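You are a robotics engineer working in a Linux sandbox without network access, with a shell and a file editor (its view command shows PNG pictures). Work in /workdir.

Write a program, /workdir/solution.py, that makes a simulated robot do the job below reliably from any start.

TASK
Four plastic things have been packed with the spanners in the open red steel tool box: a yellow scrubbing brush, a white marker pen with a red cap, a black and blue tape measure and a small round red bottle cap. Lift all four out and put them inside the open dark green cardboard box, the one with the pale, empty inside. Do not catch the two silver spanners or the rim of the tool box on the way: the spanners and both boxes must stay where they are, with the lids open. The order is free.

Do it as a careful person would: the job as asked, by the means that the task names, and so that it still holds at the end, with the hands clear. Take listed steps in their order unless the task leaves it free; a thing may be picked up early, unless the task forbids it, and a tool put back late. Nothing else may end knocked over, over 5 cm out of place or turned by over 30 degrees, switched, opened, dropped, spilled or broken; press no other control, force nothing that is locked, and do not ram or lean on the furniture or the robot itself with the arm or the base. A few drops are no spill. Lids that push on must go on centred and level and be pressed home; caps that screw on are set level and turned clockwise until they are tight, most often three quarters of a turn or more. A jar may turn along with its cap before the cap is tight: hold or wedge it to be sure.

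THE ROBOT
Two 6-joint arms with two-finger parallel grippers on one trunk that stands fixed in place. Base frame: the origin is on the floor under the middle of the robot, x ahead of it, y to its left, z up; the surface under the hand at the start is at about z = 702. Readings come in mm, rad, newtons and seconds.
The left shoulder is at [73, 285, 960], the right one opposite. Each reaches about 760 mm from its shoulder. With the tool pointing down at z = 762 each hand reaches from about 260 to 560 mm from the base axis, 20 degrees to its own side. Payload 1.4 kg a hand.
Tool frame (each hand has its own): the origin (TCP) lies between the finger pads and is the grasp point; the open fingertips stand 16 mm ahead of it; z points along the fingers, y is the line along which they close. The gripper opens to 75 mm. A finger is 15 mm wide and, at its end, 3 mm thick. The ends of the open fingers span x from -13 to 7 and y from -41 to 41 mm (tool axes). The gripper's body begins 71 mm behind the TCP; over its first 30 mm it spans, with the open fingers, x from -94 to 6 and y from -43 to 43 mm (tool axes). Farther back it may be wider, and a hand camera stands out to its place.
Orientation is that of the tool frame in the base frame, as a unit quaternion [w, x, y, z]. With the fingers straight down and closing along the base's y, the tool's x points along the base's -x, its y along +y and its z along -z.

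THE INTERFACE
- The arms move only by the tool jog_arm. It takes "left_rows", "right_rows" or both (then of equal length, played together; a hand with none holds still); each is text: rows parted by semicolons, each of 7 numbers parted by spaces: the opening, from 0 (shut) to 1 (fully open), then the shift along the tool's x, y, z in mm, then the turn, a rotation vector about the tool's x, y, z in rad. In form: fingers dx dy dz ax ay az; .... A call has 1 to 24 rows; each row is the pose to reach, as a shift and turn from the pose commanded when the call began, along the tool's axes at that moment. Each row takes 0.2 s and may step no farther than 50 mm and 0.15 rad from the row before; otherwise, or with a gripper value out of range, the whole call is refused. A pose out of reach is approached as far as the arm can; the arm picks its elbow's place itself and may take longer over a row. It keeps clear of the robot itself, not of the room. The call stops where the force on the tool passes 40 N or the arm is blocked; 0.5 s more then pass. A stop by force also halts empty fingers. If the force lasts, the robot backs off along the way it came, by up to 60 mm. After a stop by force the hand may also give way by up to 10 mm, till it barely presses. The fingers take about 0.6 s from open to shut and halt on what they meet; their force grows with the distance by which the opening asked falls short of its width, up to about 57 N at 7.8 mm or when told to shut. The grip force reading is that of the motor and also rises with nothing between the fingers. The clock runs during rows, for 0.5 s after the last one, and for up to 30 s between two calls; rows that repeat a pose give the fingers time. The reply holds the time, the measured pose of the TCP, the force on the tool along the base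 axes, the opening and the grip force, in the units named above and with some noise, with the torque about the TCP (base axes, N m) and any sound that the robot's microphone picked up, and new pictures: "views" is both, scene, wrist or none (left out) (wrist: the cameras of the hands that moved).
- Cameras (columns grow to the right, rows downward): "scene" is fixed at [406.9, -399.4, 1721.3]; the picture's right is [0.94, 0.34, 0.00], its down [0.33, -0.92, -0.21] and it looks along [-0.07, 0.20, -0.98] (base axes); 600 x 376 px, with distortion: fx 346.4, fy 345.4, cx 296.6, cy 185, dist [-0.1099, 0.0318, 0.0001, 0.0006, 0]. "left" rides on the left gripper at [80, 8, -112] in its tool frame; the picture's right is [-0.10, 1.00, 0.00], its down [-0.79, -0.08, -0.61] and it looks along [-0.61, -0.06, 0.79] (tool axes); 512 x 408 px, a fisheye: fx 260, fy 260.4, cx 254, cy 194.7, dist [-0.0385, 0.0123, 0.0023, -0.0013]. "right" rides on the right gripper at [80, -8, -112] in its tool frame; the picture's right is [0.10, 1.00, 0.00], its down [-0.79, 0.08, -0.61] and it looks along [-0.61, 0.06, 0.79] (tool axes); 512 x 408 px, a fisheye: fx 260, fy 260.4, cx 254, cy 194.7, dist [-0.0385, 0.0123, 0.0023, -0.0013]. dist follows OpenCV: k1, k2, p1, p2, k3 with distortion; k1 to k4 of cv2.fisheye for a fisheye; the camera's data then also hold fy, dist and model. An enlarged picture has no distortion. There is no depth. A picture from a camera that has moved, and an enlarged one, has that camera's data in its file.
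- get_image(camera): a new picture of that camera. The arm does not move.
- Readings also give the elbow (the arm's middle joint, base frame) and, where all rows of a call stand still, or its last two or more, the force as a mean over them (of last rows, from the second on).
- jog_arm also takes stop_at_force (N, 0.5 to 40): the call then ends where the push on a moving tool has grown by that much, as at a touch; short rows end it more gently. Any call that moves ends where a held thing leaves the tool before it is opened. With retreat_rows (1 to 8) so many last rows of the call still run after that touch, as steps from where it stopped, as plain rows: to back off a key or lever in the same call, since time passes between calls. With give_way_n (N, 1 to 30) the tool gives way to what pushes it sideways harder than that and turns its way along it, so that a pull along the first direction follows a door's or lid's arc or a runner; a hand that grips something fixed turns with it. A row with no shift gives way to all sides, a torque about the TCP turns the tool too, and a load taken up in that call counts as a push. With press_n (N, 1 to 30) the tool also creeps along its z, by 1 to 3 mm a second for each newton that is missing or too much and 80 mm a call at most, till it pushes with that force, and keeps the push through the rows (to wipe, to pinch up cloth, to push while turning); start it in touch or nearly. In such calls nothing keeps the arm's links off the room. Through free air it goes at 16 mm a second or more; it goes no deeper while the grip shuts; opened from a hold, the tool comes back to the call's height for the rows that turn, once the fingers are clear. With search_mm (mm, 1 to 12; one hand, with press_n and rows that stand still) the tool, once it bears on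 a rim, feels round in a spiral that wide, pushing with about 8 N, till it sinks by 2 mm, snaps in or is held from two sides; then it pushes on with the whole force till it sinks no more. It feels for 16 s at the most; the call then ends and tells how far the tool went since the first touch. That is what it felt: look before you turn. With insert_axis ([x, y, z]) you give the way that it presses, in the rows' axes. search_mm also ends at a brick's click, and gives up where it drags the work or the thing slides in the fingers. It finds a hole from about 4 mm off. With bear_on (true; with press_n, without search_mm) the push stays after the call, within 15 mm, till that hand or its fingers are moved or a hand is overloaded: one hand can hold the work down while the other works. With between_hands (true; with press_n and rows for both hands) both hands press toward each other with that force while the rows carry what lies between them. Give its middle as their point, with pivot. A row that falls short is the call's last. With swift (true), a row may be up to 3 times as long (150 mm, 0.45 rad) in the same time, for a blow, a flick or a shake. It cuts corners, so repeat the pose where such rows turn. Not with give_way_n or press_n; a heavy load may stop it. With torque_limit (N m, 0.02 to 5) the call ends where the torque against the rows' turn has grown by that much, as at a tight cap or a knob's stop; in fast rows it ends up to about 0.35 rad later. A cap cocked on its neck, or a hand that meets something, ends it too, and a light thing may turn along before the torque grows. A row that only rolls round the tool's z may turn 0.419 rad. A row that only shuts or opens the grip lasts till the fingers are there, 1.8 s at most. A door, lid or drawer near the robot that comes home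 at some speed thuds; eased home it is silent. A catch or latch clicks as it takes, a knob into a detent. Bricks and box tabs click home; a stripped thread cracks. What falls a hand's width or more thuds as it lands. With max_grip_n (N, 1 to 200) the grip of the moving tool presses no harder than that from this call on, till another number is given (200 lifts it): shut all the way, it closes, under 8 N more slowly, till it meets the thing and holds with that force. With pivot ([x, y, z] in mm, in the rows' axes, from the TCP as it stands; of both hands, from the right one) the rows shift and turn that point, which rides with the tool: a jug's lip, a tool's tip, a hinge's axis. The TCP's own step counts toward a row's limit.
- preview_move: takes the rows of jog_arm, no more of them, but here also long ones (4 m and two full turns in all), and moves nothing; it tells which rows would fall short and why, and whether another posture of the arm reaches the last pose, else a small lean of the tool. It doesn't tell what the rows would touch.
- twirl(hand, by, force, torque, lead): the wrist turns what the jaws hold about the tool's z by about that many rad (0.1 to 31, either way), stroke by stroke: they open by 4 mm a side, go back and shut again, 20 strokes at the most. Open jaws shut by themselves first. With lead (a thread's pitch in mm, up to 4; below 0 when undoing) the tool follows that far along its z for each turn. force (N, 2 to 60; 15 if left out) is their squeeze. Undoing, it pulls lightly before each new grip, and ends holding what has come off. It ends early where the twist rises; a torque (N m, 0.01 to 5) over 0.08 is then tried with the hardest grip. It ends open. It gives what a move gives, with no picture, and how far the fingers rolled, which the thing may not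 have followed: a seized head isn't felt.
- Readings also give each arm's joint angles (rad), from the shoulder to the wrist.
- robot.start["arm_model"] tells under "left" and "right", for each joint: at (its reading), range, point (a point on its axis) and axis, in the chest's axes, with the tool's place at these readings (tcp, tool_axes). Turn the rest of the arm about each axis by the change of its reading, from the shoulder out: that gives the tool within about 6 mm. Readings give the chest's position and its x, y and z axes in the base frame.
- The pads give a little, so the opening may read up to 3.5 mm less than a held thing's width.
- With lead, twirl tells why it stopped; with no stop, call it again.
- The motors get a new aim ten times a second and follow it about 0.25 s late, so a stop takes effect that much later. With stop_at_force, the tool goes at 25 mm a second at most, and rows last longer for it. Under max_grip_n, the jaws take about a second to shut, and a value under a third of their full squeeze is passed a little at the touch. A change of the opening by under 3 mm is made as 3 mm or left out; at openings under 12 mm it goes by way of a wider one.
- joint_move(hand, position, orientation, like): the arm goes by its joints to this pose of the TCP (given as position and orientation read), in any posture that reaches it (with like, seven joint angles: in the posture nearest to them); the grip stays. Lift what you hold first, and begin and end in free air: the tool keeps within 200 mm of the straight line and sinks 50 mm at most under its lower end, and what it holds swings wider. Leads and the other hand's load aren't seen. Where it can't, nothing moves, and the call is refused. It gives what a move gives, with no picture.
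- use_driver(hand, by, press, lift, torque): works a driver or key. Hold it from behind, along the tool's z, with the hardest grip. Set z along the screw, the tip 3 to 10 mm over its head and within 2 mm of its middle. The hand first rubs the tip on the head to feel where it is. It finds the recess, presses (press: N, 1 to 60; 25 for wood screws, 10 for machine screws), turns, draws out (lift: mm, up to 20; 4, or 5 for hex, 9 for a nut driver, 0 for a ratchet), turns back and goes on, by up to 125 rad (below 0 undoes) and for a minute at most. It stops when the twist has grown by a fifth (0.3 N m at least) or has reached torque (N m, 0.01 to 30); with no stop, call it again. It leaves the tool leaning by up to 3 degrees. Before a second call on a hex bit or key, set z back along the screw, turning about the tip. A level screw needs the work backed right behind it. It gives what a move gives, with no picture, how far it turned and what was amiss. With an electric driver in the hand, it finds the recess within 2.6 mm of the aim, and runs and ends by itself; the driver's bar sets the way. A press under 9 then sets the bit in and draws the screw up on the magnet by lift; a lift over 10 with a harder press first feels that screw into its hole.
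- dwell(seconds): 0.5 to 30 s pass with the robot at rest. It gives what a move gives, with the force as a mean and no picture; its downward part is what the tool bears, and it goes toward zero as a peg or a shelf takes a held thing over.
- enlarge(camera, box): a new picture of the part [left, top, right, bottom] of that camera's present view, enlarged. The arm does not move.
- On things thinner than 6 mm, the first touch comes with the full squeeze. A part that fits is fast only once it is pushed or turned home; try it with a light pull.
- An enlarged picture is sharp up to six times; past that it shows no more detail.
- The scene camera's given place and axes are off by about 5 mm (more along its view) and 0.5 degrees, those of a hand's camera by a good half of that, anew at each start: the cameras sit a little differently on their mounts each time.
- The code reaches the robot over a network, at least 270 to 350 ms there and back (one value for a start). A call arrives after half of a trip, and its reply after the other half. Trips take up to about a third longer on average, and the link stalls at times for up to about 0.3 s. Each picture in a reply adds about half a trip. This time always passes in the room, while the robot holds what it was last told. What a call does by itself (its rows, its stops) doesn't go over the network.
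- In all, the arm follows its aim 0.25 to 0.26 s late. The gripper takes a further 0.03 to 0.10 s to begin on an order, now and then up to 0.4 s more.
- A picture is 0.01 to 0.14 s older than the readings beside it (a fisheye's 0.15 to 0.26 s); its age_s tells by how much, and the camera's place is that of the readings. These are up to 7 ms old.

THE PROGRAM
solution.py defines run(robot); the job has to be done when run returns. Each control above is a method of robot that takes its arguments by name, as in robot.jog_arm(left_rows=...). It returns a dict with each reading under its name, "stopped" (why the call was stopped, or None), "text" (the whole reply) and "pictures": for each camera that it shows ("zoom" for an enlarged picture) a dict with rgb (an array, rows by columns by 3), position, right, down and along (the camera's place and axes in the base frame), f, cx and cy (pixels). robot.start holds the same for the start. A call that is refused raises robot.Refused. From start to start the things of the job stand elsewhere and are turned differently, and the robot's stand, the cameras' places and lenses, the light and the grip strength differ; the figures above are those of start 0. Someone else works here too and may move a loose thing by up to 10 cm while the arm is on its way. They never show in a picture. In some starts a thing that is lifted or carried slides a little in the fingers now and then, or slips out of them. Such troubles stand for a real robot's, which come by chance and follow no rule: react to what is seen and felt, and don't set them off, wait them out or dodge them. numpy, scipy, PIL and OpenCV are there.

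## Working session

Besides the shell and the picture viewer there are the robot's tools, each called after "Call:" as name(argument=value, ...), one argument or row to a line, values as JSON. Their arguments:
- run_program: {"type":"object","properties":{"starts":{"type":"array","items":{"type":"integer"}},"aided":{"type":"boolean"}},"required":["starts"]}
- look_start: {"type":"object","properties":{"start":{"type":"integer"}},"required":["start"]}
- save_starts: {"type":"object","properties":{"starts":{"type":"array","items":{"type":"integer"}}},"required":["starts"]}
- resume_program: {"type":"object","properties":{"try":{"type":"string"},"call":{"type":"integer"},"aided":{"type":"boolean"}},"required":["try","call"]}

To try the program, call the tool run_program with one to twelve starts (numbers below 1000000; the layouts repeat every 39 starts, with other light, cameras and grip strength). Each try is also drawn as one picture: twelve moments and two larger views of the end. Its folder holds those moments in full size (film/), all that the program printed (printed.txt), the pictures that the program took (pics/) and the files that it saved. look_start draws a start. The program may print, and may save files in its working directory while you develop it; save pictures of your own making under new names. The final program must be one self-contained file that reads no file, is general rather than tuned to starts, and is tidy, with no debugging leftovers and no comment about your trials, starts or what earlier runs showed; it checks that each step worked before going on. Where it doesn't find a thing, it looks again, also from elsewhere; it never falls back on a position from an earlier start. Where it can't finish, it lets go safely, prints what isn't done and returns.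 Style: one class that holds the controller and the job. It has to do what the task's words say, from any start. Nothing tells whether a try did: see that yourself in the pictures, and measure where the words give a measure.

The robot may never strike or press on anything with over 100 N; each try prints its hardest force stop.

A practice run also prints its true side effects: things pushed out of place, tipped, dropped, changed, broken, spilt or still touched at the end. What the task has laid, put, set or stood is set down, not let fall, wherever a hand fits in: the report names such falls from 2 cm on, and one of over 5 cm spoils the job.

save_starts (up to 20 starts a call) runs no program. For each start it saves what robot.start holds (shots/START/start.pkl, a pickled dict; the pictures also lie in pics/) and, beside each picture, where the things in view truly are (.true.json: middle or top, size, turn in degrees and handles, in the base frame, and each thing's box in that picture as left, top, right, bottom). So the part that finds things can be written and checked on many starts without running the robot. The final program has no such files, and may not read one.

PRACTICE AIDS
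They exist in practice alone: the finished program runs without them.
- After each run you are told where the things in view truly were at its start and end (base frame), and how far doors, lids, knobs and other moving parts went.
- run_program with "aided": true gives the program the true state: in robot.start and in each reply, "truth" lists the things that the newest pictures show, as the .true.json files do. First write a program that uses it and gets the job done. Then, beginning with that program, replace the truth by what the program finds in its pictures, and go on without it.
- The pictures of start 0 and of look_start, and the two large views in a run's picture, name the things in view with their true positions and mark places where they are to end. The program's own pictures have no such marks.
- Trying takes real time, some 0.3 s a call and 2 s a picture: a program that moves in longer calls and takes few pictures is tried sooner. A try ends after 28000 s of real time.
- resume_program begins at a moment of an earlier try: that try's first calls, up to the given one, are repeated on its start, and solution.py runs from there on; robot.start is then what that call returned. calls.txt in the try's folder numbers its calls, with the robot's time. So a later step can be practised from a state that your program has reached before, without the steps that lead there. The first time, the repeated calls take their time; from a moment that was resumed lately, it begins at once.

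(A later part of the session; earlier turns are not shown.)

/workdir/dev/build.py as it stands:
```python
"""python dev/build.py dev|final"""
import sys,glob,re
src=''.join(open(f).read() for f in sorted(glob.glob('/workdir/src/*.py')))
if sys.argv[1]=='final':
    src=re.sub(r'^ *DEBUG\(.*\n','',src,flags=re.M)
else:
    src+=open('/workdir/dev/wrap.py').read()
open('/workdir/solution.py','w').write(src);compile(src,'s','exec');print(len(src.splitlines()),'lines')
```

View /workdir/v/a.png

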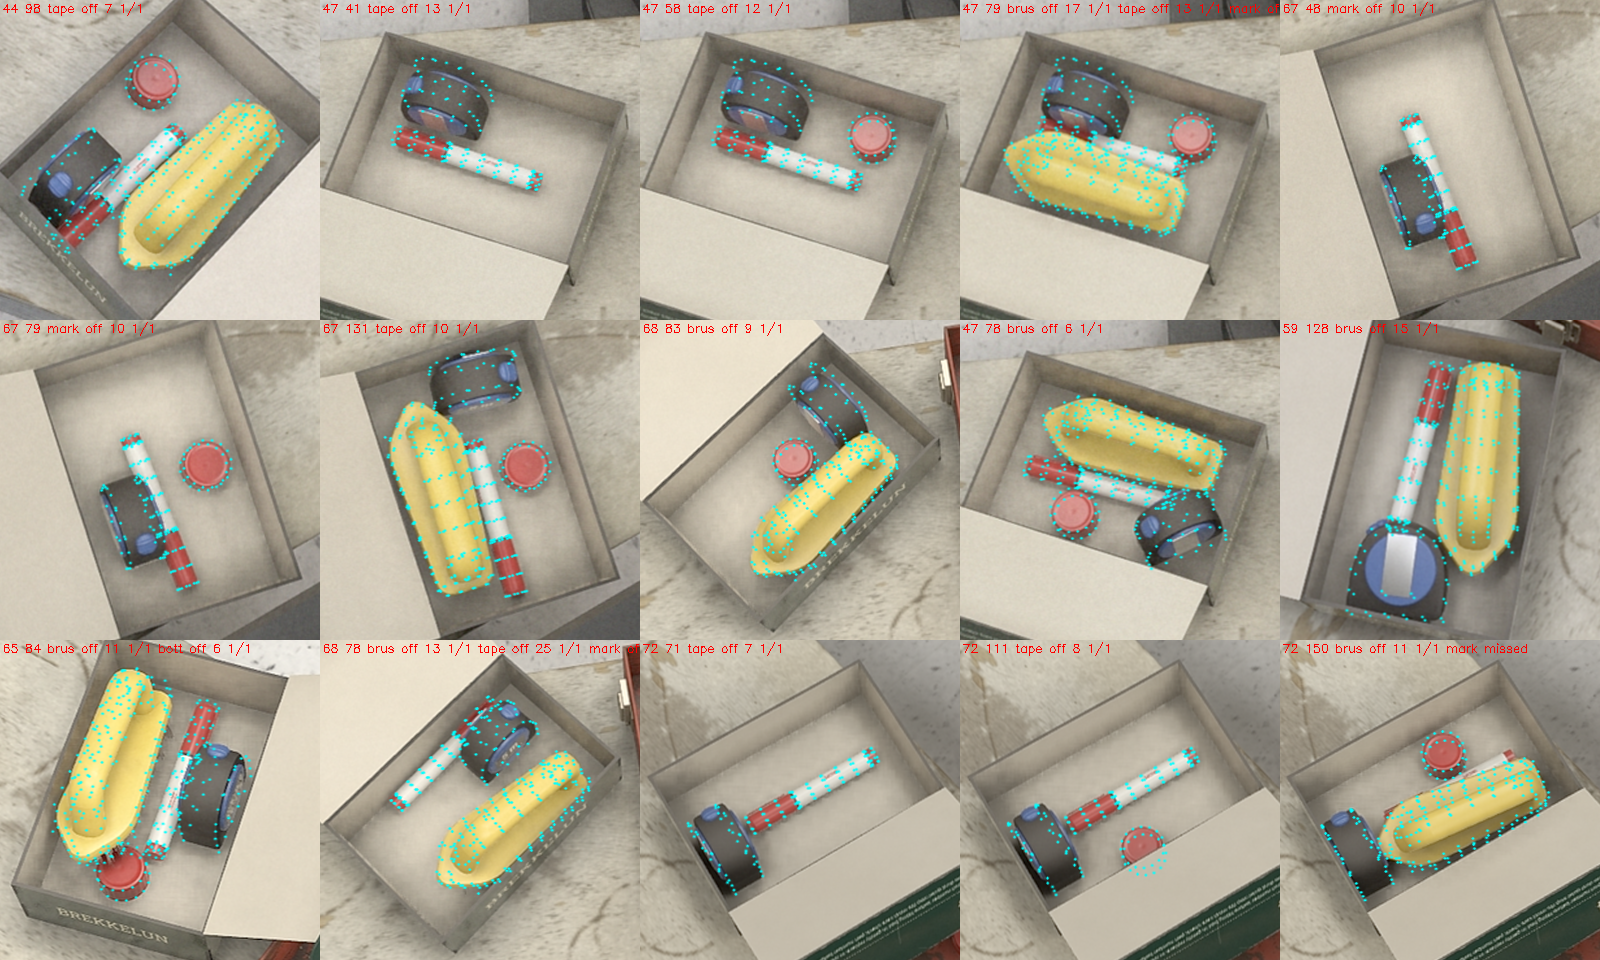

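```bash
cd /workdir && python dev/build.py dev
```

```text
1891 lines
```

Call:
run_program(
  starts=[50,75,64,2044,2046,2056,2061,2057,2060,2054,2066,2062],
)

```text
start 50: the program ran to its end; ended at 295 s after 77 calls; force stops 0; side effects: none; picture: runs/016_start50/film.png
truly, at the start (base frame, mm): scrubbing brush middle [608.0, -40.0, 747.0], turned -91.0 degrees; green brake pad box middle [521.0, -347.0, 737.0], turned -21.0 degrees; marker pen middle [488.0, -42.0, 714.0], turned -91.0 degrees; tape measure middle [378.0, 0.0, 738.0], turned -91.0 degrees; lid middle [377.0, -89.0, 716.0], turned -91.0 degrees; spanner middle [553.0, -6.0, 709.0], turned -91.0 degrees; spanner middle [438.0, -31.0, 708.0], turned -91.0 degrees; left tool box latch middle [355.0, -148.0, 764.0], turned to 0.0 degrees (shut 0.0, open 60.0); green brake pad box lid middle [580.0, -197.0, 840.0], turned to 150.0 degrees (shut 0.0, open 150.0); tool box lid middle [502.0, 144.0, 896.0], turned to 100.0 degrees (shut 0.0, open 100.0); red tool box middle [498.0, -22.0, 740.0], turned -1.0 degrees; fuel bottle cap middle [700.0, -300.0, 886.0], turned -90.0 degrees; right tool box latch middle [635.0, -154.0, 764.0], turned to 0.0 degrees (shut 0.0, open 60.0); fuel bottle middle [700.0, -300.0, 797.0], turned -90.0 degrees
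truly, at the end (base frame, mm): scrubbing brush middle [547.0, -328.0, 747.0], turned -25.0 degrees; green brake pad box middle [521.0, -347.0, 737.0], turned -21.0 degrees; marker pen middle [532.0, -368.0, 713.0], turned -30.0 degrees; tape measure middle [463.0, -359.0, 738.0], turned 150.0 degrees; lid middle [546.0, -409.0, 716.0], turned -115.0 degrees; spanner middle [553.0, -6.0, 709.0], turned -91.0 degrees; spanner middle [438.0, -31.0, 708.0], turned -91.0 degrees
truly, parts that move: left tool box latch turns from 0 (shut) to 60 (open) degrees: 0 at the start, 0 to 0 on the way, 0 at the end; green brake pad box lid turns from 0 (shut) to 150 (open) degrees: 150 at the start, 150 to 150 on the way, 150 at the end; tool box lid turns from 0 (shut) to 100 (open) degrees: 100 at the start, 100 to 100 on the way, 100 at the end; right tool box latch turns from 0 (shut) to 60 (open) degrees: 0 at the start, 0 to 0 on the way, 0 at the end; parts scale tare button slides from 0 (shut) to 2 (open) mm: -0 at the start, -0 to -0 on the way, -0 at the end
All four things are in the green box.

start 75: the program ran to its end; ended at 487 s after 106 calls; force stops 0; side effects: none; picture: runs/016_start75/film.png
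truly, at the start (base frame, mm): scrubbing brush middle [610.0, 100.0, 747.0], turned -90.0 degrees; green brake pad box middle [446.0, -177.0, 737.0], turned 5.0 degrees; marker pen middle [490.0, 97.0, 714.0], turned -90.0 degrees; tape measure middle [380.0, 137.0, 738.0], turned -90.0 degrees; lid middle [380.0, 47.0, 716.0], turned -90.0 degrees; spanner middle [555.0, 134.0, 709.0], turned -90.0 degrees; spanner middle [440.0, 107.0, 708.0], turned -90.0 degrees; green brake pad box lid middle [434.0, -16.0, 840.0], turned to 150.0 degrees (shut 0.0, open 150.0); left tool box latch middle [360.0, -12.0, 764.0], turned to 0.0 degrees (shut 0.0, open 60.0); tool box lid middle [500.0, 283.0, 896.0], turned to 100.0 degrees (shut 0.0, open 100.0); red tool box middle [500.0, 117.0, 740.0], turned 0.0 degrees; right tool box latch middle [640.0, -12.0, 764.0], turned to 0.0 degrees (shut 0.0, open 60.0); fuel bottle cap middle [700.0, -250.0, 886.0], turned -90.0 degrees; fuel bottle middle [700.0, -250.0, 797.0], turned -90.0 degrees
truly, at the end (base frame, mm): scrubbing brush middle [450.0, -136.0, 747.0], turned 2.0 degrees; green brake pad box middle [447.0, -177.0, 737.0], turned 5.0 degrees; marker pen middle [433.0, -219.0, 713.0], turned 0.0 degrees; tape measure middle [398.0, -183.0, 738.0], turned 1.0 degrees; lid middle [520.0, -199.0, 716.0], turned -14.0 degrees; spanner middle [555.0, 134.0, 709.0], turned -90.0 degrees; spanner middle [440.0, 107.0, 708.0], turned -90.0 degrees
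truly, parts that move: green brake pad box lid turns from 0 (shut) to 150 (open) degrees: 150 at the start, 150 to 150 on the way, 150 at the end; left tool box latch turns from 0 (shut) to 60 (open) degrees: 0 at the start, 0 to 0 on the way, 0 at the end; tool box lid turns from 0 (shut) to 100 (open) degrees: 100 at the start, 100 to 100 on the way, 100 at the end; right tool box latch turns from 0 (shut) to 60 (open) degrees: 0 at the start, 0 to 0 on the way, 0 at the end
Trouble: the left arm is 37 mm off its path
All four things are in the green box.

start 64: the program ran to its end; ended at 368 s after 94 calls; force stops 0; side effects: none; picture: runs/016_start64/film.png
truly, at the start (base frame, mm): scrubbing brush middle [719.0, 53.0, 747.0], turned -90.0 degrees; green brake pad box middle [543.0, -314.0, 737.0], turned 13.0 degrees; marker pen middle [599.0, 50.0, 714.0], turned -90.0 degrees; tape measure middle [488.0, 90.0, 738.0], turned -90.0 degrees; lid middle [489.0, 0.0, 716.0], turned -90.0 degrees; spanner middle [664.0, 87.0, 709.0], turned -90.0 degrees; spanner middle [549.0, 60.0, 708.0], turned -90.0 degrees; green brake pad box lid middle [507.0, -157.0, 840.0], turned to 150.0 degrees (shut 0.0, open 150.0); left tool box latch middle [469.0, -59.0, 764.0], turned to 0.0 degrees (shut 0.0, open 60.0); tool box lid middle [609.0, 236.0, 896.0], turned to 100.0 degrees (shut 0.0, open 100.0); fuel bottle cap middle [700.0, -250.0, 886.0], turned -90.0 degrees; red tool box middle [609.0, 70.0, 740.0], turned 0.0 degrees; fuel bottle middle [700.0, -250.0, 797.0], turned -90.0 degrees
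truly, at the end (base frame, mm): scrubbing brush middle [529.0, -289.0, 731.0], turned 14.0 degrees; green brake pad box middle [544.0, -318.0, 737.0], turned 13.0 degrees; marker pen middle [583.0, -370.0, 714.0], turned -167.0 degrees; tape measure middle [579.0, -343.0, 738.0], turned -166.0 degrees; lid middle [487.0, -373.0, 716.0], turned -126.0 degrees; spanner middle [664.0, 87.0, 709.0], turned -90.0 degrees; spanner middle [549.0, 60.0, 708.0], turned -90.0 degrees
truly, parts that move: green brake pad box lid turns from 0 (shut) to 150 (open) degrees: 150 at the start, 150 to 150 on the way, 150 at the end; left tool box latch turns from 0 (shut) to 60 (open) degrees: 0 at the start, 0 to 0 on the way, 0 at the end; tool box lid turns from 0 (shut) to 100 (open) degrees: 100 at the start, 100 to 100 on the way, 100 at the end; right tool box latch turns from 0 (shut) to 60 (open) degrees: 0 at the start, 0 to 0 on the way, 0 at the end; parts scale tare button slides from 0 (shut) to 2 (open) mm: -0 at the start, -0 to -0 on the way, -0 at the end
All four things are in the green box.

start 2044: the program ran to its end; ended at 634 s after 148 calls; force stops 0; side effects: none; picture: runs/016_start2044/film.png
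truly, at the start (base frame, mm): scrubbing brush middle [671.0, 3.0, 747.0], turned -90.0 degrees; green brake pad box middle [401.0, -233.0, 737.0], turned -2.0 degrees; marker pen middle [551.0, 0.0, 714.0], turned -90.0 degrees; tape measure middle [440.0, 40.0, 738.0], turned -90.0 degrees; lid middle [441.0, -50.0, 716.0], turned -90.0 degrees; spanner middle [616.0, 37.0, 709.0], turned -90.0 degrees; spanner middle [501.0, 10.0, 708.0], turned -90.0 degrees; green brake pad box lid middle [409.0, -72.0, 840.0], turned to 150.0 degrees (shut 0.0, open 150.0); tool box lid middle [561.0, 186.0, 896.0], turned to 100.0 degrees (shut 0.0, open 100.0); fuel bottle cap middle [650.0, -300.0, 886.0], turned -90.0 degrees; red tool box middle [561.0, 20.0, 740.0], turned 0.0 degrees; fuel bottle middle [650.0, -300.0, 797.0], turned -90.0 degrees; spark plugs carton middle [615.0, 275.0, 729.0], turned -99.0 degrees; right tool box latch middle [701.0, -109.0, 764.0], turned to 0.0 degrees (shut 0.0, open 60.0); funnel middle [670.0, -440.0, 752.0], turned -90.0 degrees
truly, at the end (base frame, mm): scrubbing brush middle [415.0, -239.0, 763.0], turned -156.0 degrees; green brake pad box middle [401.0, -233.0, 737.0], turned -2.0 degrees; marker pen middle [385.0, -272.0, 714.0], turned -169.0 degrees; tape measure middle [315.0, -224.0, 738.0], turned -100.0 degrees; lid middle [366.0, -238.0, 716.0], turned 57.0 degrees; spanner middle [616.0, 37.0, 709.0], turned -90.0 degrees; spanner middle [501.0, 10.0, 708.0], turned -90.0 degrees
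truly, parts that move: green brake pad box lid turns from 0 (shut) to 150 (open) degrees: 150 at the start, 150 to 150 on the way, 150 at the end; tool box lid turns from 0 (shut) to 100 (open) degrees: 100 at the start, 100 to 100 on the way, 100 at the end; right tool box latch turns from 0 (shut) to 60 (open) degrees: 0 at the start, 0 to 0 on the way, 0 at the end; left tool box latch turns from 0 (shut) to 60 (open) degrees: 0 at the start, 0 to 0 on the way, 0 at the end
Trouble: there is no room at the bottle cap
All four things are in the green box.

start 2046: the program ran to its end; ended at 500 s after 112 calls; force stops 0; side effects: none; picture: runs/016_start2046/film.png
truly, at the start (base frame, mm): scrubbing brush middle [620.0, 3.0, 747.0], turned -90.0 degrees; green brake pad box middle [369.0, -225.0, 737.0], turned 1.0 degrees; marker pen middle [500.0, 0.0, 714.0], turned -90.0 degrees; tape measure middle [389.0, 40.0, 738.0], turned -90.0 degrees; lid middle [390.0, -50.0, 716.0], turned -90.0 degrees; spanner middle [565.0, 37.0, 709.0], turned -90.0 degrees; spanner middle [450.0, 10.0, 708.0], turned -90.0 degrees; green brake pad box lid middle [368.0, -64.0, 840.0], turned to 150.0 degrees (shut 0.0, open 150.0); tool box lid middle [510.0, 186.0, 896.0], turned to 100.0 degrees (shut 0.0, open 100.0); red tool box middle [510.0, 20.0, 740.0], turned 0.0 degrees; fuel bottle cap middle [650.0, -300.0, 886.0], turned -90.0 degrees; right tool box latch middle [650.0, -109.0, 764.0], turned to 0.0 degrees (shut 0.0, open 60.0); fuel bottle middle [650.0, -300.0, 797.0], turned -90.0 degrees; spark plugs carton middle [615.0, 275.0, 729.0], turned -99.0 degrees
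truly, at the end (base frame, mm): scrubbing brush middle [374.0, -200.0, 759.0], turned -8.0 degrees; green brake pad box middle [369.0, -225.0, 737.0], turned 1.0 degrees; marker pen middle [356.0, -237.0, 714.0], turned 177.0 degrees; tape measure middle [349.0, -274.0, 738.0], turned 0.0 degrees; lid middle [451.0, -233.0, 718.0], turned -91.0 degrees; spanner middle [565.0, 37.0, 709.0], turned -90.0 degrees; spanner middle [450.0, 10.0, 708.0], turned -90.0 degrees
truly, parts that move: green brake pad box lid turns from 0 (shut) to 150 (open) degrees: 150 at the start, 150 to 150 on the way, 150 at the end; tool box lid turns from 0 (shut) to 100 (open) degrees: 100 at the start, 100 to 100 on the way, 100 at the end; right tool box latch turns from 0 (shut) to 60 (open) degrees: 0 at the start, 0 to 0 on the way, 0 at the end; left tool box latch turns from 0 (shut) to 60 (open) degrees: 0 at the start, 0 to 0 on the way, 0 at the end
Trouble: the right hand did not get hold of the brush
All four things are in the green box.

start 2056: the program ran to its end; ended at 432 s after 95 calls; force stops 0; side effects: none; picture: runs/016_start2056/film.png
truly, at the start (base frame, mm): scrubbing brush middle [592.0, 3.0, 747.0], turned -90.0 degrees; green brake pad box middle [294.0, -215.0, 737.0], turned -12.0 degrees; marker pen middle [472.0, 0.0, 714.0], turned -90.0 degrees; tape measure middle [361.0, 40.0, 738.0], turned -90.0 degrees; lid middle [362.0, -50.0, 716.0], turned -90.0 degrees; spanner middle [537.0, 37.0, 709.0], turned -90.0 degrees; spanner middle [422.0, 10.0, 708.0], turned -90.0 degrees; green brake pad box lid middle [330.0, -58.0, 840.0], turned to 150.0 degrees (shut 0.0, open 150.0); tool box lid middle [482.0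, 186.0, 896.0], turned to 100.0 degrees (shut 0.0, open 100.0); fuel bottle cap middle [600.0, -300.0, 886.0], turned -90.0 degrees; red tool box middle [482.0, 20.0, 740.0], turned 0.0 degrees; fuel bottle middle [600.0, -300.0, 797.0], turned -90.0 degrees; right tool box latch middle [622.0, -109.0, 764.0], turned to 0.0 degrees (shut 0.0, open 60.0); spark plugs carton middle [565.0, 275.0, 729.0], turned -99.0 degrees; funnel middle [620.0, -440.0, 752.0], turned -90.0 degrees
truly, at the end (base frame, mm): scrubbing brush middle [293.0, -181.0, 747.0], turned -16.0 degrees; green brake pad box middle [294.0, -215.0, 737.0], turned -12.0 degrees; marker pen middle [274.0, -218.0, 714.0], turned 161.0 degrees; tape measure middle [270.0, -258.0, 738.0], turned -11.0 degrees; lid middle [368.0, -244.0, 716.0], turned -104.0 degrees; spanner middle [537.0, 37.0, 709.0], turned -90.0 degrees; spanner middle [422.0, 10.0, 708.0], turned -90.0 degrees
truly, parts that move: green brake pad box lid turns from 0 (shut) to 150 (open) degrees: 150 at the start, 150 to 150 on the way, 150 at the end; tool box lid turns from 0 (shut) to 100 (open) degrees: 100 at the start, 100 to 100 on the way, 100 at the end; right tool box latch turns from 0 (shut) to 60 (open) degrees: 0 at the start, 0 to 0 on the way, 0 at the end; parts scale tare button slides from 0 (shut) to 2 (open) mm: -0 at the start, -0 to -0 on the way, -0 at the end; left tool box latch turns from 0 (shut) to 60 (open) degrees: 0 at the start, 0 to 0 on the way, 0 at the end
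All four things are in the green box.

start 2061: the program ran to its end; ended at 681 s after 136 calls; force stops 0; side effects: none; picture: runs/016_start2061/film.png
truly, at the start (base frame, mm): scrubbing brush middle [660.0, 137.0, 747.0], turned -90.0 degrees; green brake pad box middle [464.0, -118.0, 737.0], turned -10.0 degrees; marker pen middle [540.0, 134.0, 714.0], turned -90.0 degrees; tape measure middle [430.0, 174.0, 738.0], turned -90.0 degrees; lid middle [430.0, 84.0, 716.0], turned -90.0 degrees; spanner middle [605.0, 171.0, 709.0], turned -90.0 degrees; spanner middle [490.0, 144.0, 708.0], turned -90.0 degrees; green brake pad box lid middle [495.0, 40.0, 840.0], turned to 150.0 degrees (shut 0.0, open 150.0); tool box lid middle [550.0, 320.0, 896.0], turned to 100.0 degrees (shut 0.0, open 100.0); left tool box latch middle [410.0, 25.0, 764.0], turned to 0.0 degrees (shut 0.0, open 60.0); red tool box middle [550.0, 154.0, 740.0], turned 0.0 degrees; right tool box latch middle [690.0, 25.0, 764.0], turned to 0.0 degrees (shut 0.0, open 60.0)
truly, at the end (base frame, mm): scrubbing brush middle [474.0, -109.0, 747.0], turned -158.0 degrees; green brake pad box middle [465.0, -117.0, 737.0], turned -11.0 degrees; marker pen middle [430.0, -170.0, 713.0], turned -7.0 degrees; tape measure middle [408.0, -80.0, 738.0], turned 20.0 degrees; lid middle [527.0, -156.0, 716.0], turned -102.0 degrees; spanner middle [605.0, 171.0, 709.0], turned -90.0 degrees; spanner middle [490.0, 144.0, 708.0], turned -90.0 degrees
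truly, parts that move: green brake pad box lid turns from 0 (shut) to 150 (open) degrees: 150 at the start, 150 to 150 on the way, 150 at the end; tool box lid turns from 0 (shut) to 100 (open) degrees: 100 at the start, 100 to 100 on the way, 100 at the end; left tool box latch turns from 0 (shut) to 60 (open) degrees: 0 at the start, 0 to 0 on the way, 0 at the end; right tool box latch turns from 0 (shut) to 60 (open) degrees: 0 at the start, 0 to 0 on the way, 0 at the end; parts scale tare button slides from 0 (shut) to 2 (open) mm: -0 at the start, -0 to -0 on the way, -0 at the end
Trouble: the marker pen is not where it was
Trouble: the marker pen is not where it was
Trouble: there is no clear path for the right arm
All four things are in the green box.

start 2057: the program ran to its end; ended at 281 s after 76 calls; force stops 0; side effects: none; picture: runs/016_start2057/film.png
truly, at the start (base frame, mm): scrubbing brush middle [535.0, 186.0, 747.0], turned -45.0 degrees; green brake pad box middle [585.0, -128.0, 737.0], turned 173.0 degrees; marker pen middle [453.0, 99.0, 714.0], turned -45.0 degrees; tape measure middle [346.0, 49.0, 738.0], turned -45.0 degrees; lid middle [410.0, -14.0, 716.0], turned -45.0 degrees; spanner middle [472.0, 172.0, 709.0], turned -45.0 degrees; spanner middle [410.0, 71.0, 708.0], turned -45.0 degrees; tool box lid middle [328.0, 238.0, 896.0], turned to 100.0 degrees (shut 0.0, open 100.0); left tool box latch middle [438.0, -70.0, 764.0], turned to 0.0 degrees (shut 0.0, open 60.0); red tool box middle [445.0, 120.0, 740.0], turned 45.0 degrees; green brake pad box lid middle [565.0, -288.0, 840.0], turned to 150.0 degrees (shut 0.0, open 150.0); right tool box latch middle [636.0, 128.0, 764.0],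 turned to 0.0 degrees (shut 0.0, open 60.0); spark plugs carton middle [311.0, 488.0, 729.0], turned -54.0 degrees; fuel bottle cap middle [742.0, 106.0, 886.0], turned -45.0 degrees; fuel bottle middle [742.0, 106.0, 797.0], turned -45.0 degrees
truly, at the end (base frame, mm): scrubbing brush middle [595.0, -101.0, 747.0], turned -13.0 degrees; green brake pad box middle [585.0, -127.0, 737.0], turned 173.0 degrees; marker pen middle [567.0, -169.0, 714.0], turned -179.0 degrees; tape measure middle [524.0, -135.0, 738.0], turned -5.0 degrees; lid middle [656.0, -159.0, 716.0], turned -5.0 degrees; spanner middle [472.0, 172.0, 709.0], turned -45.0 degrees; spanner middle [410.0, 71.0, 708.0], turned -45.0 degrees; tool box lid middle [328.0, 238.0, 896.0], turned to 100.0 degrees (shut 0.0, open 100.0); spark plugs carton middle [311.0, 488.0, 729.0], turned -54.0 degrees
truly, parts that move: tool box lid turns from 0 (shut) to 100 (open) degrees: 100 at the start, 100 to 100 on the way, 100 at the end; left tool box latch turns from 0 (shut) to 60 (open) degrees: 0 at the start, 0 to 0 on the way, 0 at the end; green brake pad box lid turns from 0 (shut) to 150 (open) degrees: 150 at the start, 150 to 150 on the way, 150 at the end; right tool box latch turns from 0 (shut) to 60 (open) degrees: 0 at the start, 0 to 0 on the way, 0 at the end
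All four things are in the green box.

start 2060: the program ran to its end; ended at 373 s after 92 calls; force stops 0; side effects: none; picture: runs/016_start2060/film.png
truly, at the start (base frame, mm): scrubbing brush middle [620.0, 103.0, 747.0], turned -90.0 degrees; green brake pad box middle [475.0, -165.0, 737.0], turned 55.0 degrees; marker pen middle [500.0, 100.0, 714.0], turned -90.0 degrees; tape measure middle [390.0, 140.0, 738.0], turned -90.0 degrees; lid middle [390.0, 50.0, 716.0], turned -90.0 degrees; spanner middle [565.0, 137.0, 709.0], turned -90.0 degrees; spanner middle [450.0, 110.0, 708.0], turned -90.0 degrees; green brake pad box lid middle [344.0, -71.0, 840.0], turned to 150.0 degrees (shut 0.0, open 150.0); tool box lid middle [510.0, 286.0, 896.0], turned to 100.0 degrees (shut 0.0, open 100.0); left tool box latch middle [370.0, -9.0, 764.0], turned to 0.0 degrees (shut 0.0, open 60.0); red tool box middle [510.0, 120.0, 740.0], turned 0.0 degrees; right tool box latch middle [650.0, -9.0, 764.0], turned to 0.0 degrees (shut 0.0, open 60.0)
truly, at the end (base frame, mm): scrubbing brush middle [451.0, -142.0, 747.0], turned -124.0 degrees; green brake pad box middle [474.0, -165.0, 737.0], turned 55.0 degrees; marker pen middle [530.0, -193.0, 715.0], turned -125.0 degrees; tape measure middle [517.0, -139.0, 738.0], turned -119.0 degrees; lid middle [455.0, -231.0, 716.0], turned -52.0 degrees; spanner middle [565.0, 137.0, 709.0], turned -90.0 degrees; spanner middle [450.0, 110.0, 708.0], turned -90.0 degrees
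truly, parts that move: green brake pad box lid turns from 0 (shut) to 150 (open) degrees: 150 at the start, 150 to 150 on the way, 150 at the end; tool box lid turns from 0 (shut) to 100 (open) degrees: 100 at the start, 100 to 100 on the way, 100 at the end; left tool box latch turns from 0 (shut) to 60 (open) degrees: 0 at the start, 0 to 0 on the way, 0 at the end; right tool box latch turns from 0 (shut) to 60 (open) degrees: 0 at the start, 0 to 0 on the way, 0 at the end; parts scale tare button slides from 0 (shut) to 2 (open) mm: -0 at the start, -0 to -0 on the way, -0 at the end
All four things are in the green box.

start 2054: the program ran to its end; ended at 361 s after 82 calls; force stops 0; side effects: none; picture: runs/016_start2054/film.png
truly, at the start (base frame, mm): scrubbing brush middle [560.0, -94.0, 747.0], turned -90.0 degrees; green brake pad box middle [376.0, -350.0, 737.0], turned 18.0 degrees; marker pen middle [440.0, -97.0, 714.0], turned -90.0 degrees; tape measure middle [329.0, -57.0, 738.0], turned -90.0 degrees; lid middle [330.0, -147.0, 716.0], turned -90.0 degrees; spanner middle [505.0, -60.0, 709.0], turned -90.0 degrees; spanner middle [390.0, -87.0, 708.0], turned -90.0 degrees; green brake pad box lid middle [328.0, -196.0, 840.0], turned to 150.0 degrees (shut 0.0, open 150.0); tool box lid middle [450.0, 89.0, 896.0], turned to 100.0 degrees (shut 0.0, open 100.0); fuel bottle cap middle [650.0, -300.0, 886.0], turned -90.0 degrees; red tool box middle [450.0, -77.0, 740.0], turned 0.0 degrees; right tool box latch middle [590.0, -206.0, 764.0], turned to 0.0 degrees (shut 0.0, open 60.0); spark plugs carton middle [615.0, 275.0, 729.0], turned -99.0 degrees; fuel bottle middle [650.0, -300.0, 797.0], turned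 -90.0 degrees
truly, at the end (base frame, mm): scrubbing brush middle [390.0, -380.0, 747.0], turned -163.0 degrees; green brake pad box middle [376.0, -350.0, 737.0], turned 18.0 degrees; marker pen middle [398.0, -330.0, 714.0], turned -166.0 degrees; tape measure middle [387.0, -301.0, 738.0], turned -163.0 degrees; lid middle [298.0, -344.0, 716.0], turned -90.0 degrees; spanner middle [505.0, -60.0, 709.0], turned -90.0 degrees; spanner middle [390.0, -87.0, 708.0], turned -90.0 degrees; green brake pad box lid middle [328.0, -196.0, 840.0], turned to 150.0 degrees (shut 0.0, open 150.0)
truly, parts that move: green brake pad box lid turns from 0 (shut) to 150 (open) degrees: 150 at the start, 150 to 150 on the way, 150 at the end; tool box lid turns from 0 (shut) to 100 (open) degrees: 100 at the start, 100 to 100 on the way, 100 at the end; right tool box latch turns from 0 (shut) to 60 (open) degrees: 0 at the start, 0 to 0 on the way, 0 at the end; left tool box latch turns from 0 (shut) to 60 (open) degrees: 0 at the start, 0 to 0 on the way, 0 at the end; parts scale tare button slides from 0 (shut) to 2 (open) mm: -0 at the start, -0 to -0 on the way, -0 at the end
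All four things are in the green box.

start 2066: the program ran to its end; ended at 376 s after 90 calls; force stops 0; side effects: none; picture: runs/016_start2066/film.png
truly, at the start (base frame, mm): scrubbing brush middle [610.0, 86.0, 747.0], turned -90.0 degrees; green brake pad box middle [465.0, -188.0, 737.0], turned 49.0 degrees; marker pen middle [490.0, 83.0, 714.0], turned -90.0 degrees; tape measure middle [380.0, 123.0, 738.0], turned -90.0 degrees; lid middle [380.0, 33.0, 716.0], turned -90.0 degrees; spanner middle [555.0, 120.0, 709.0], turned -90.0 degrees; spanner middle [440.0, 93.0, 708.0], turned -90.0 degrees; green brake pad box lid middle [343.0, -82.0, 840.0], turned to 150.0 degrees (shut 0.0, open 150.0); left tool box latch middle [360.0, -26.0, 764.0], turned to 0.0 degrees (shut 0.0, open 60.0); tool box lid middle [500.0, 269.0, 896.0], turned to 100.0 degrees (shut 0.0, open 100.0); red tool box middle [500.0, 103.0, 740.0], turned 0.0 degrees; right tool box latch middle [640.0, -26.0, 764.0], turned to 0.0 degrees (shut 0.0, open 60.0); fuel bottle cap middle [700.0, -250.0, 886.0], turned -90.0 degrees; fuel bottle middle [700.0, -250.0, 797.0], turned -90.0 degrees
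truly, at the end (base frame, mm): scrubbing brush middle [450.0, -162.0, 747.0], turned -131.0 degrees; green brake pad box middle [465.0, -188.0, 737.0], turned 49.0 degrees; marker pen middle [494.0, -175.0, 714.0], turned -127.0 degrees; tape measure middle [516.0, -195.0, 738.0], turned -130.0 degrees; lid middle [439.0, -258.0, 716.0], turned -76.0 degrees; spanner middle [555.0, 120.0, 709.0], turned -90.0 degrees; spanner middle [440.0, 93.0, 708.0], turned -90.0 degrees
truly, parts that move: green brake pad box lid turns from 0 (shut) to 150 (open) degrees: 150 at the start, 150 to 150 on the way, 150 at the end; left tool box latch turns from 0 (shut) to 60 (open) degrees: 0 at the start, 0 to 0 on the way, 0 at the end; tool box lid turns from 0 (shut) to 100 (open) degrees: 100 at the start, 100 to 100 on the way, 100 at the end; right tool box latch turns from 0 (shut) to 60 (open) degrees: 0 at the start, 0 to 0 on the way, 0 at the end; parts scale tare button slides from 0 (shut) to 2 (open) mm: -0 at the start, -0 to -0 on the way, -0 at the end
All four things are in the green box.

start 2062: the program ran to its end; ended at 353 s after 83 calls; force stops 0; side effects: none; picture: runs/016_start2062/film.png
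truly, at the start (base frame, mm): scrubbing brush middle [712.0, 253.0, 747.0], turned -90.0 degrees; green brake pad box middle [445.0, -73.0, 737.0], turned 97.0 degrees; marker pen middle [592.0, 250.0, 714.0], turned -90.0 degrees; tape measure middle [481.0, 290.0, 738.0], turned -90.0 degrees; lid middle [482.0, 200.0, 716.0], turned -90.0 degrees; spanner middle [657.0, 287.0, 709.0], turned -90.0 degrees; spanner middle [542.0, 260.0, 708.0], turned -90.0 degrees; green brake pad box lid middle [284.0, -90.0, 840.0], turned to 150.0 degrees (shut 0.0, open 150.0); left tool box latch middle [462.0, 141.0, 764.0], turned to 0.0 degrees (shut 0.0, open 60.0); tool box lid middle [602.0, 436.0, 896.0], turned to 100.0 degrees (shut 0.0, open 100.0); red tool box middle [602.0, 270.0, 740.0], turned 0.0 degrees; fuel bottle cap middle [700.0, -50.0, 886.0], turned -90.0 degrees
truly, at the end (base frame, mm): scrubbing brush middle [479.0, -70.0, 747.0], turned -90.0 degrees; green brake pad box middle [446.0, -73.0, 737.0], turned 97.0 degrees; marker pen middle [438.0, -52.0, 714.0], turned 88.0 degrees; tape measure middle [405.0, -23.0, 738.0], turned 88.0 degrees; lid middle [447.0, -153.0, 716.0], turned -72.0 degrees; spanner middle [657.0, 287.0, 709.0], turned -90.0 degrees; spanner middle [542.0, 260.0, 708.0], turned -90.0 degrees
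truly, parts that move: green brake pad box lid turns from 0 (shut) to 150 (open) degrees: 150 at the start, 150 to 150 on the way, 150 at the end; left tool box latch turns from 0 (shut) to 60 (open) degrees: 0 at the start, 0 to 0 on the way, 0 at the end; tool box lid turns from 0 (shut) to 100 (open) degrees: 100 at the start, 100 to 100 on the way, 100 at the end; right tool box latch turns from 0 (shut) to 60 (open) degrees: 0 at the start, 0 to 0 on the way, 0 at the end; parts scale tare button slides from 0 (shut) to 2 (open) mm: -0 at the start, -0 to -0 on the way, -0 at the end
Trouble: the marker pen is not where it was
All four things are in the green box.
```

```bash
cd /workdir && ls && wc -l src/*.py solution.py && cat dev/build.py && ./py dev/odd.py 016
```

```text
dev
kin0.py
pics
py
runs
shots
solution.py
src
src_v1
src_v2
src_v3
src_v4
start0
tab.py
v
   390 src/a_geom.py
   405 src/b_see.py
   168 src/c_ctrl.py
   426 src/d_plan.py
   282 src/e_look.py
   187 src/f_act.py
  1891 solution.py
  3749 total
"""python dev/build.py dev|final"""
import sys,glob,re
src=''.join(open(f).read() for f in sorted(glob.glob('/workdir/src/*.py')))
if sys.argv[1]=='final':
    src=re.sub(r'^ *DEBUG\(.*\n','',src,flags=re.M)
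else:
    src+=open('/workdir/dev/wrap.py').read()
open('/workdir/solution.py','w').write(src);compile(src,'s','exec');print(len(src.splitlines()),'lines')
2044 clash clash 8:MmarkL16/27 25:MtapeR15/27 43:DbottL4/5 61:DbottL3/5 78:MbottR4/14 83:regfail 96:MmarkR8/15 109:MmarkR7/14 122:MbottR12/20 125:!Trouble: there is no room at the bottle cap 130:MbrusL9/27 141:put brush [ 4 -3  7] real 1891 cpu 289
2046 8:MmarkR10/13 24:put marker [7 0 0] 30:MtapeR14/18 49:DbottL5/8 63:MbottR7/17 79:MbrusR6/14 90:!right hand did not get hold of the brush 93:MbrusR8/17 106:put brush [ 5  6 12] real 1593 cpu 233
2054 8:MmarkR8/14 24:MtapeR13/18 40:DbottR3/7 52:MbottR4/11 67:MbrusR1/8 real 1241 cpu 175
2056 9:MmarkR7/11 30:MtapeR14/18 48:DbottL4/8 62:MbottR6/17 79:MbrusR5/16 real 1388 cpu 210
2057 5:MmarkR6/12 25:MtapeR2/6 42:MbottR10/23 59:MbrusR4/12 real 916 cpu 117
2060 5:MmarkL6/15 23:MtapeR16/19 43:DbottL2/5 57:MbottR5/13 74:MbrusL2/11 real 1161 cpu 166
2061 8:MmarkL5/15 11:!marker pen is not where it was 16:MmarkL5/15 20:!marker pen is not where it was 25:MmarkL5/14 44:MtapeR20/26 49:!Trouble: there is no clear path for the right arm 54:DtapeL2/7 65:MtapeR13/17 66:MtapeL15/27 87:DbottL3/8 100:MbottR9/16 117:MbrusL5/39 real 2082 cpu 390
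2062 5:MmarkL4/6 10:!marker pen is not where it was 14:MmarkL4/7 20:grip marker [ 0 -1 -4] 32:MtapeL1/10 50:MbottL5/12 67:MbrusL4/15 real 1207 cpu 172
2066 9:MmarkR10/12 12:regfail 25:MtapeR14/27 43:DbottL3/7 57:MbottR4/9 73:MbrusL2/10 real 1203 cpu 171
50 5:MmarkR7/9 23:MtapeR1/6 39:MbottR5/14 58:MbrusR12/24 71:put brush [ 3 -1  7] real 1076 cpu 143
64 5:MmarkR15/23 23:MtapeR5/9 41:MbottR8/13 57:MbrusL7/11 75:MbrusR5/19 88:put brush [ -2   3 -10] real 1275 cpu 164
75 5:MmarkL6/14 27:MtapeR20/28 41:put tape [12  8 13] 47:MbottL11/30 57:!left arm is 37 mm off its path 71:MbottL11/27 89:MbrusL14/39 real 1549 cpu 206
```

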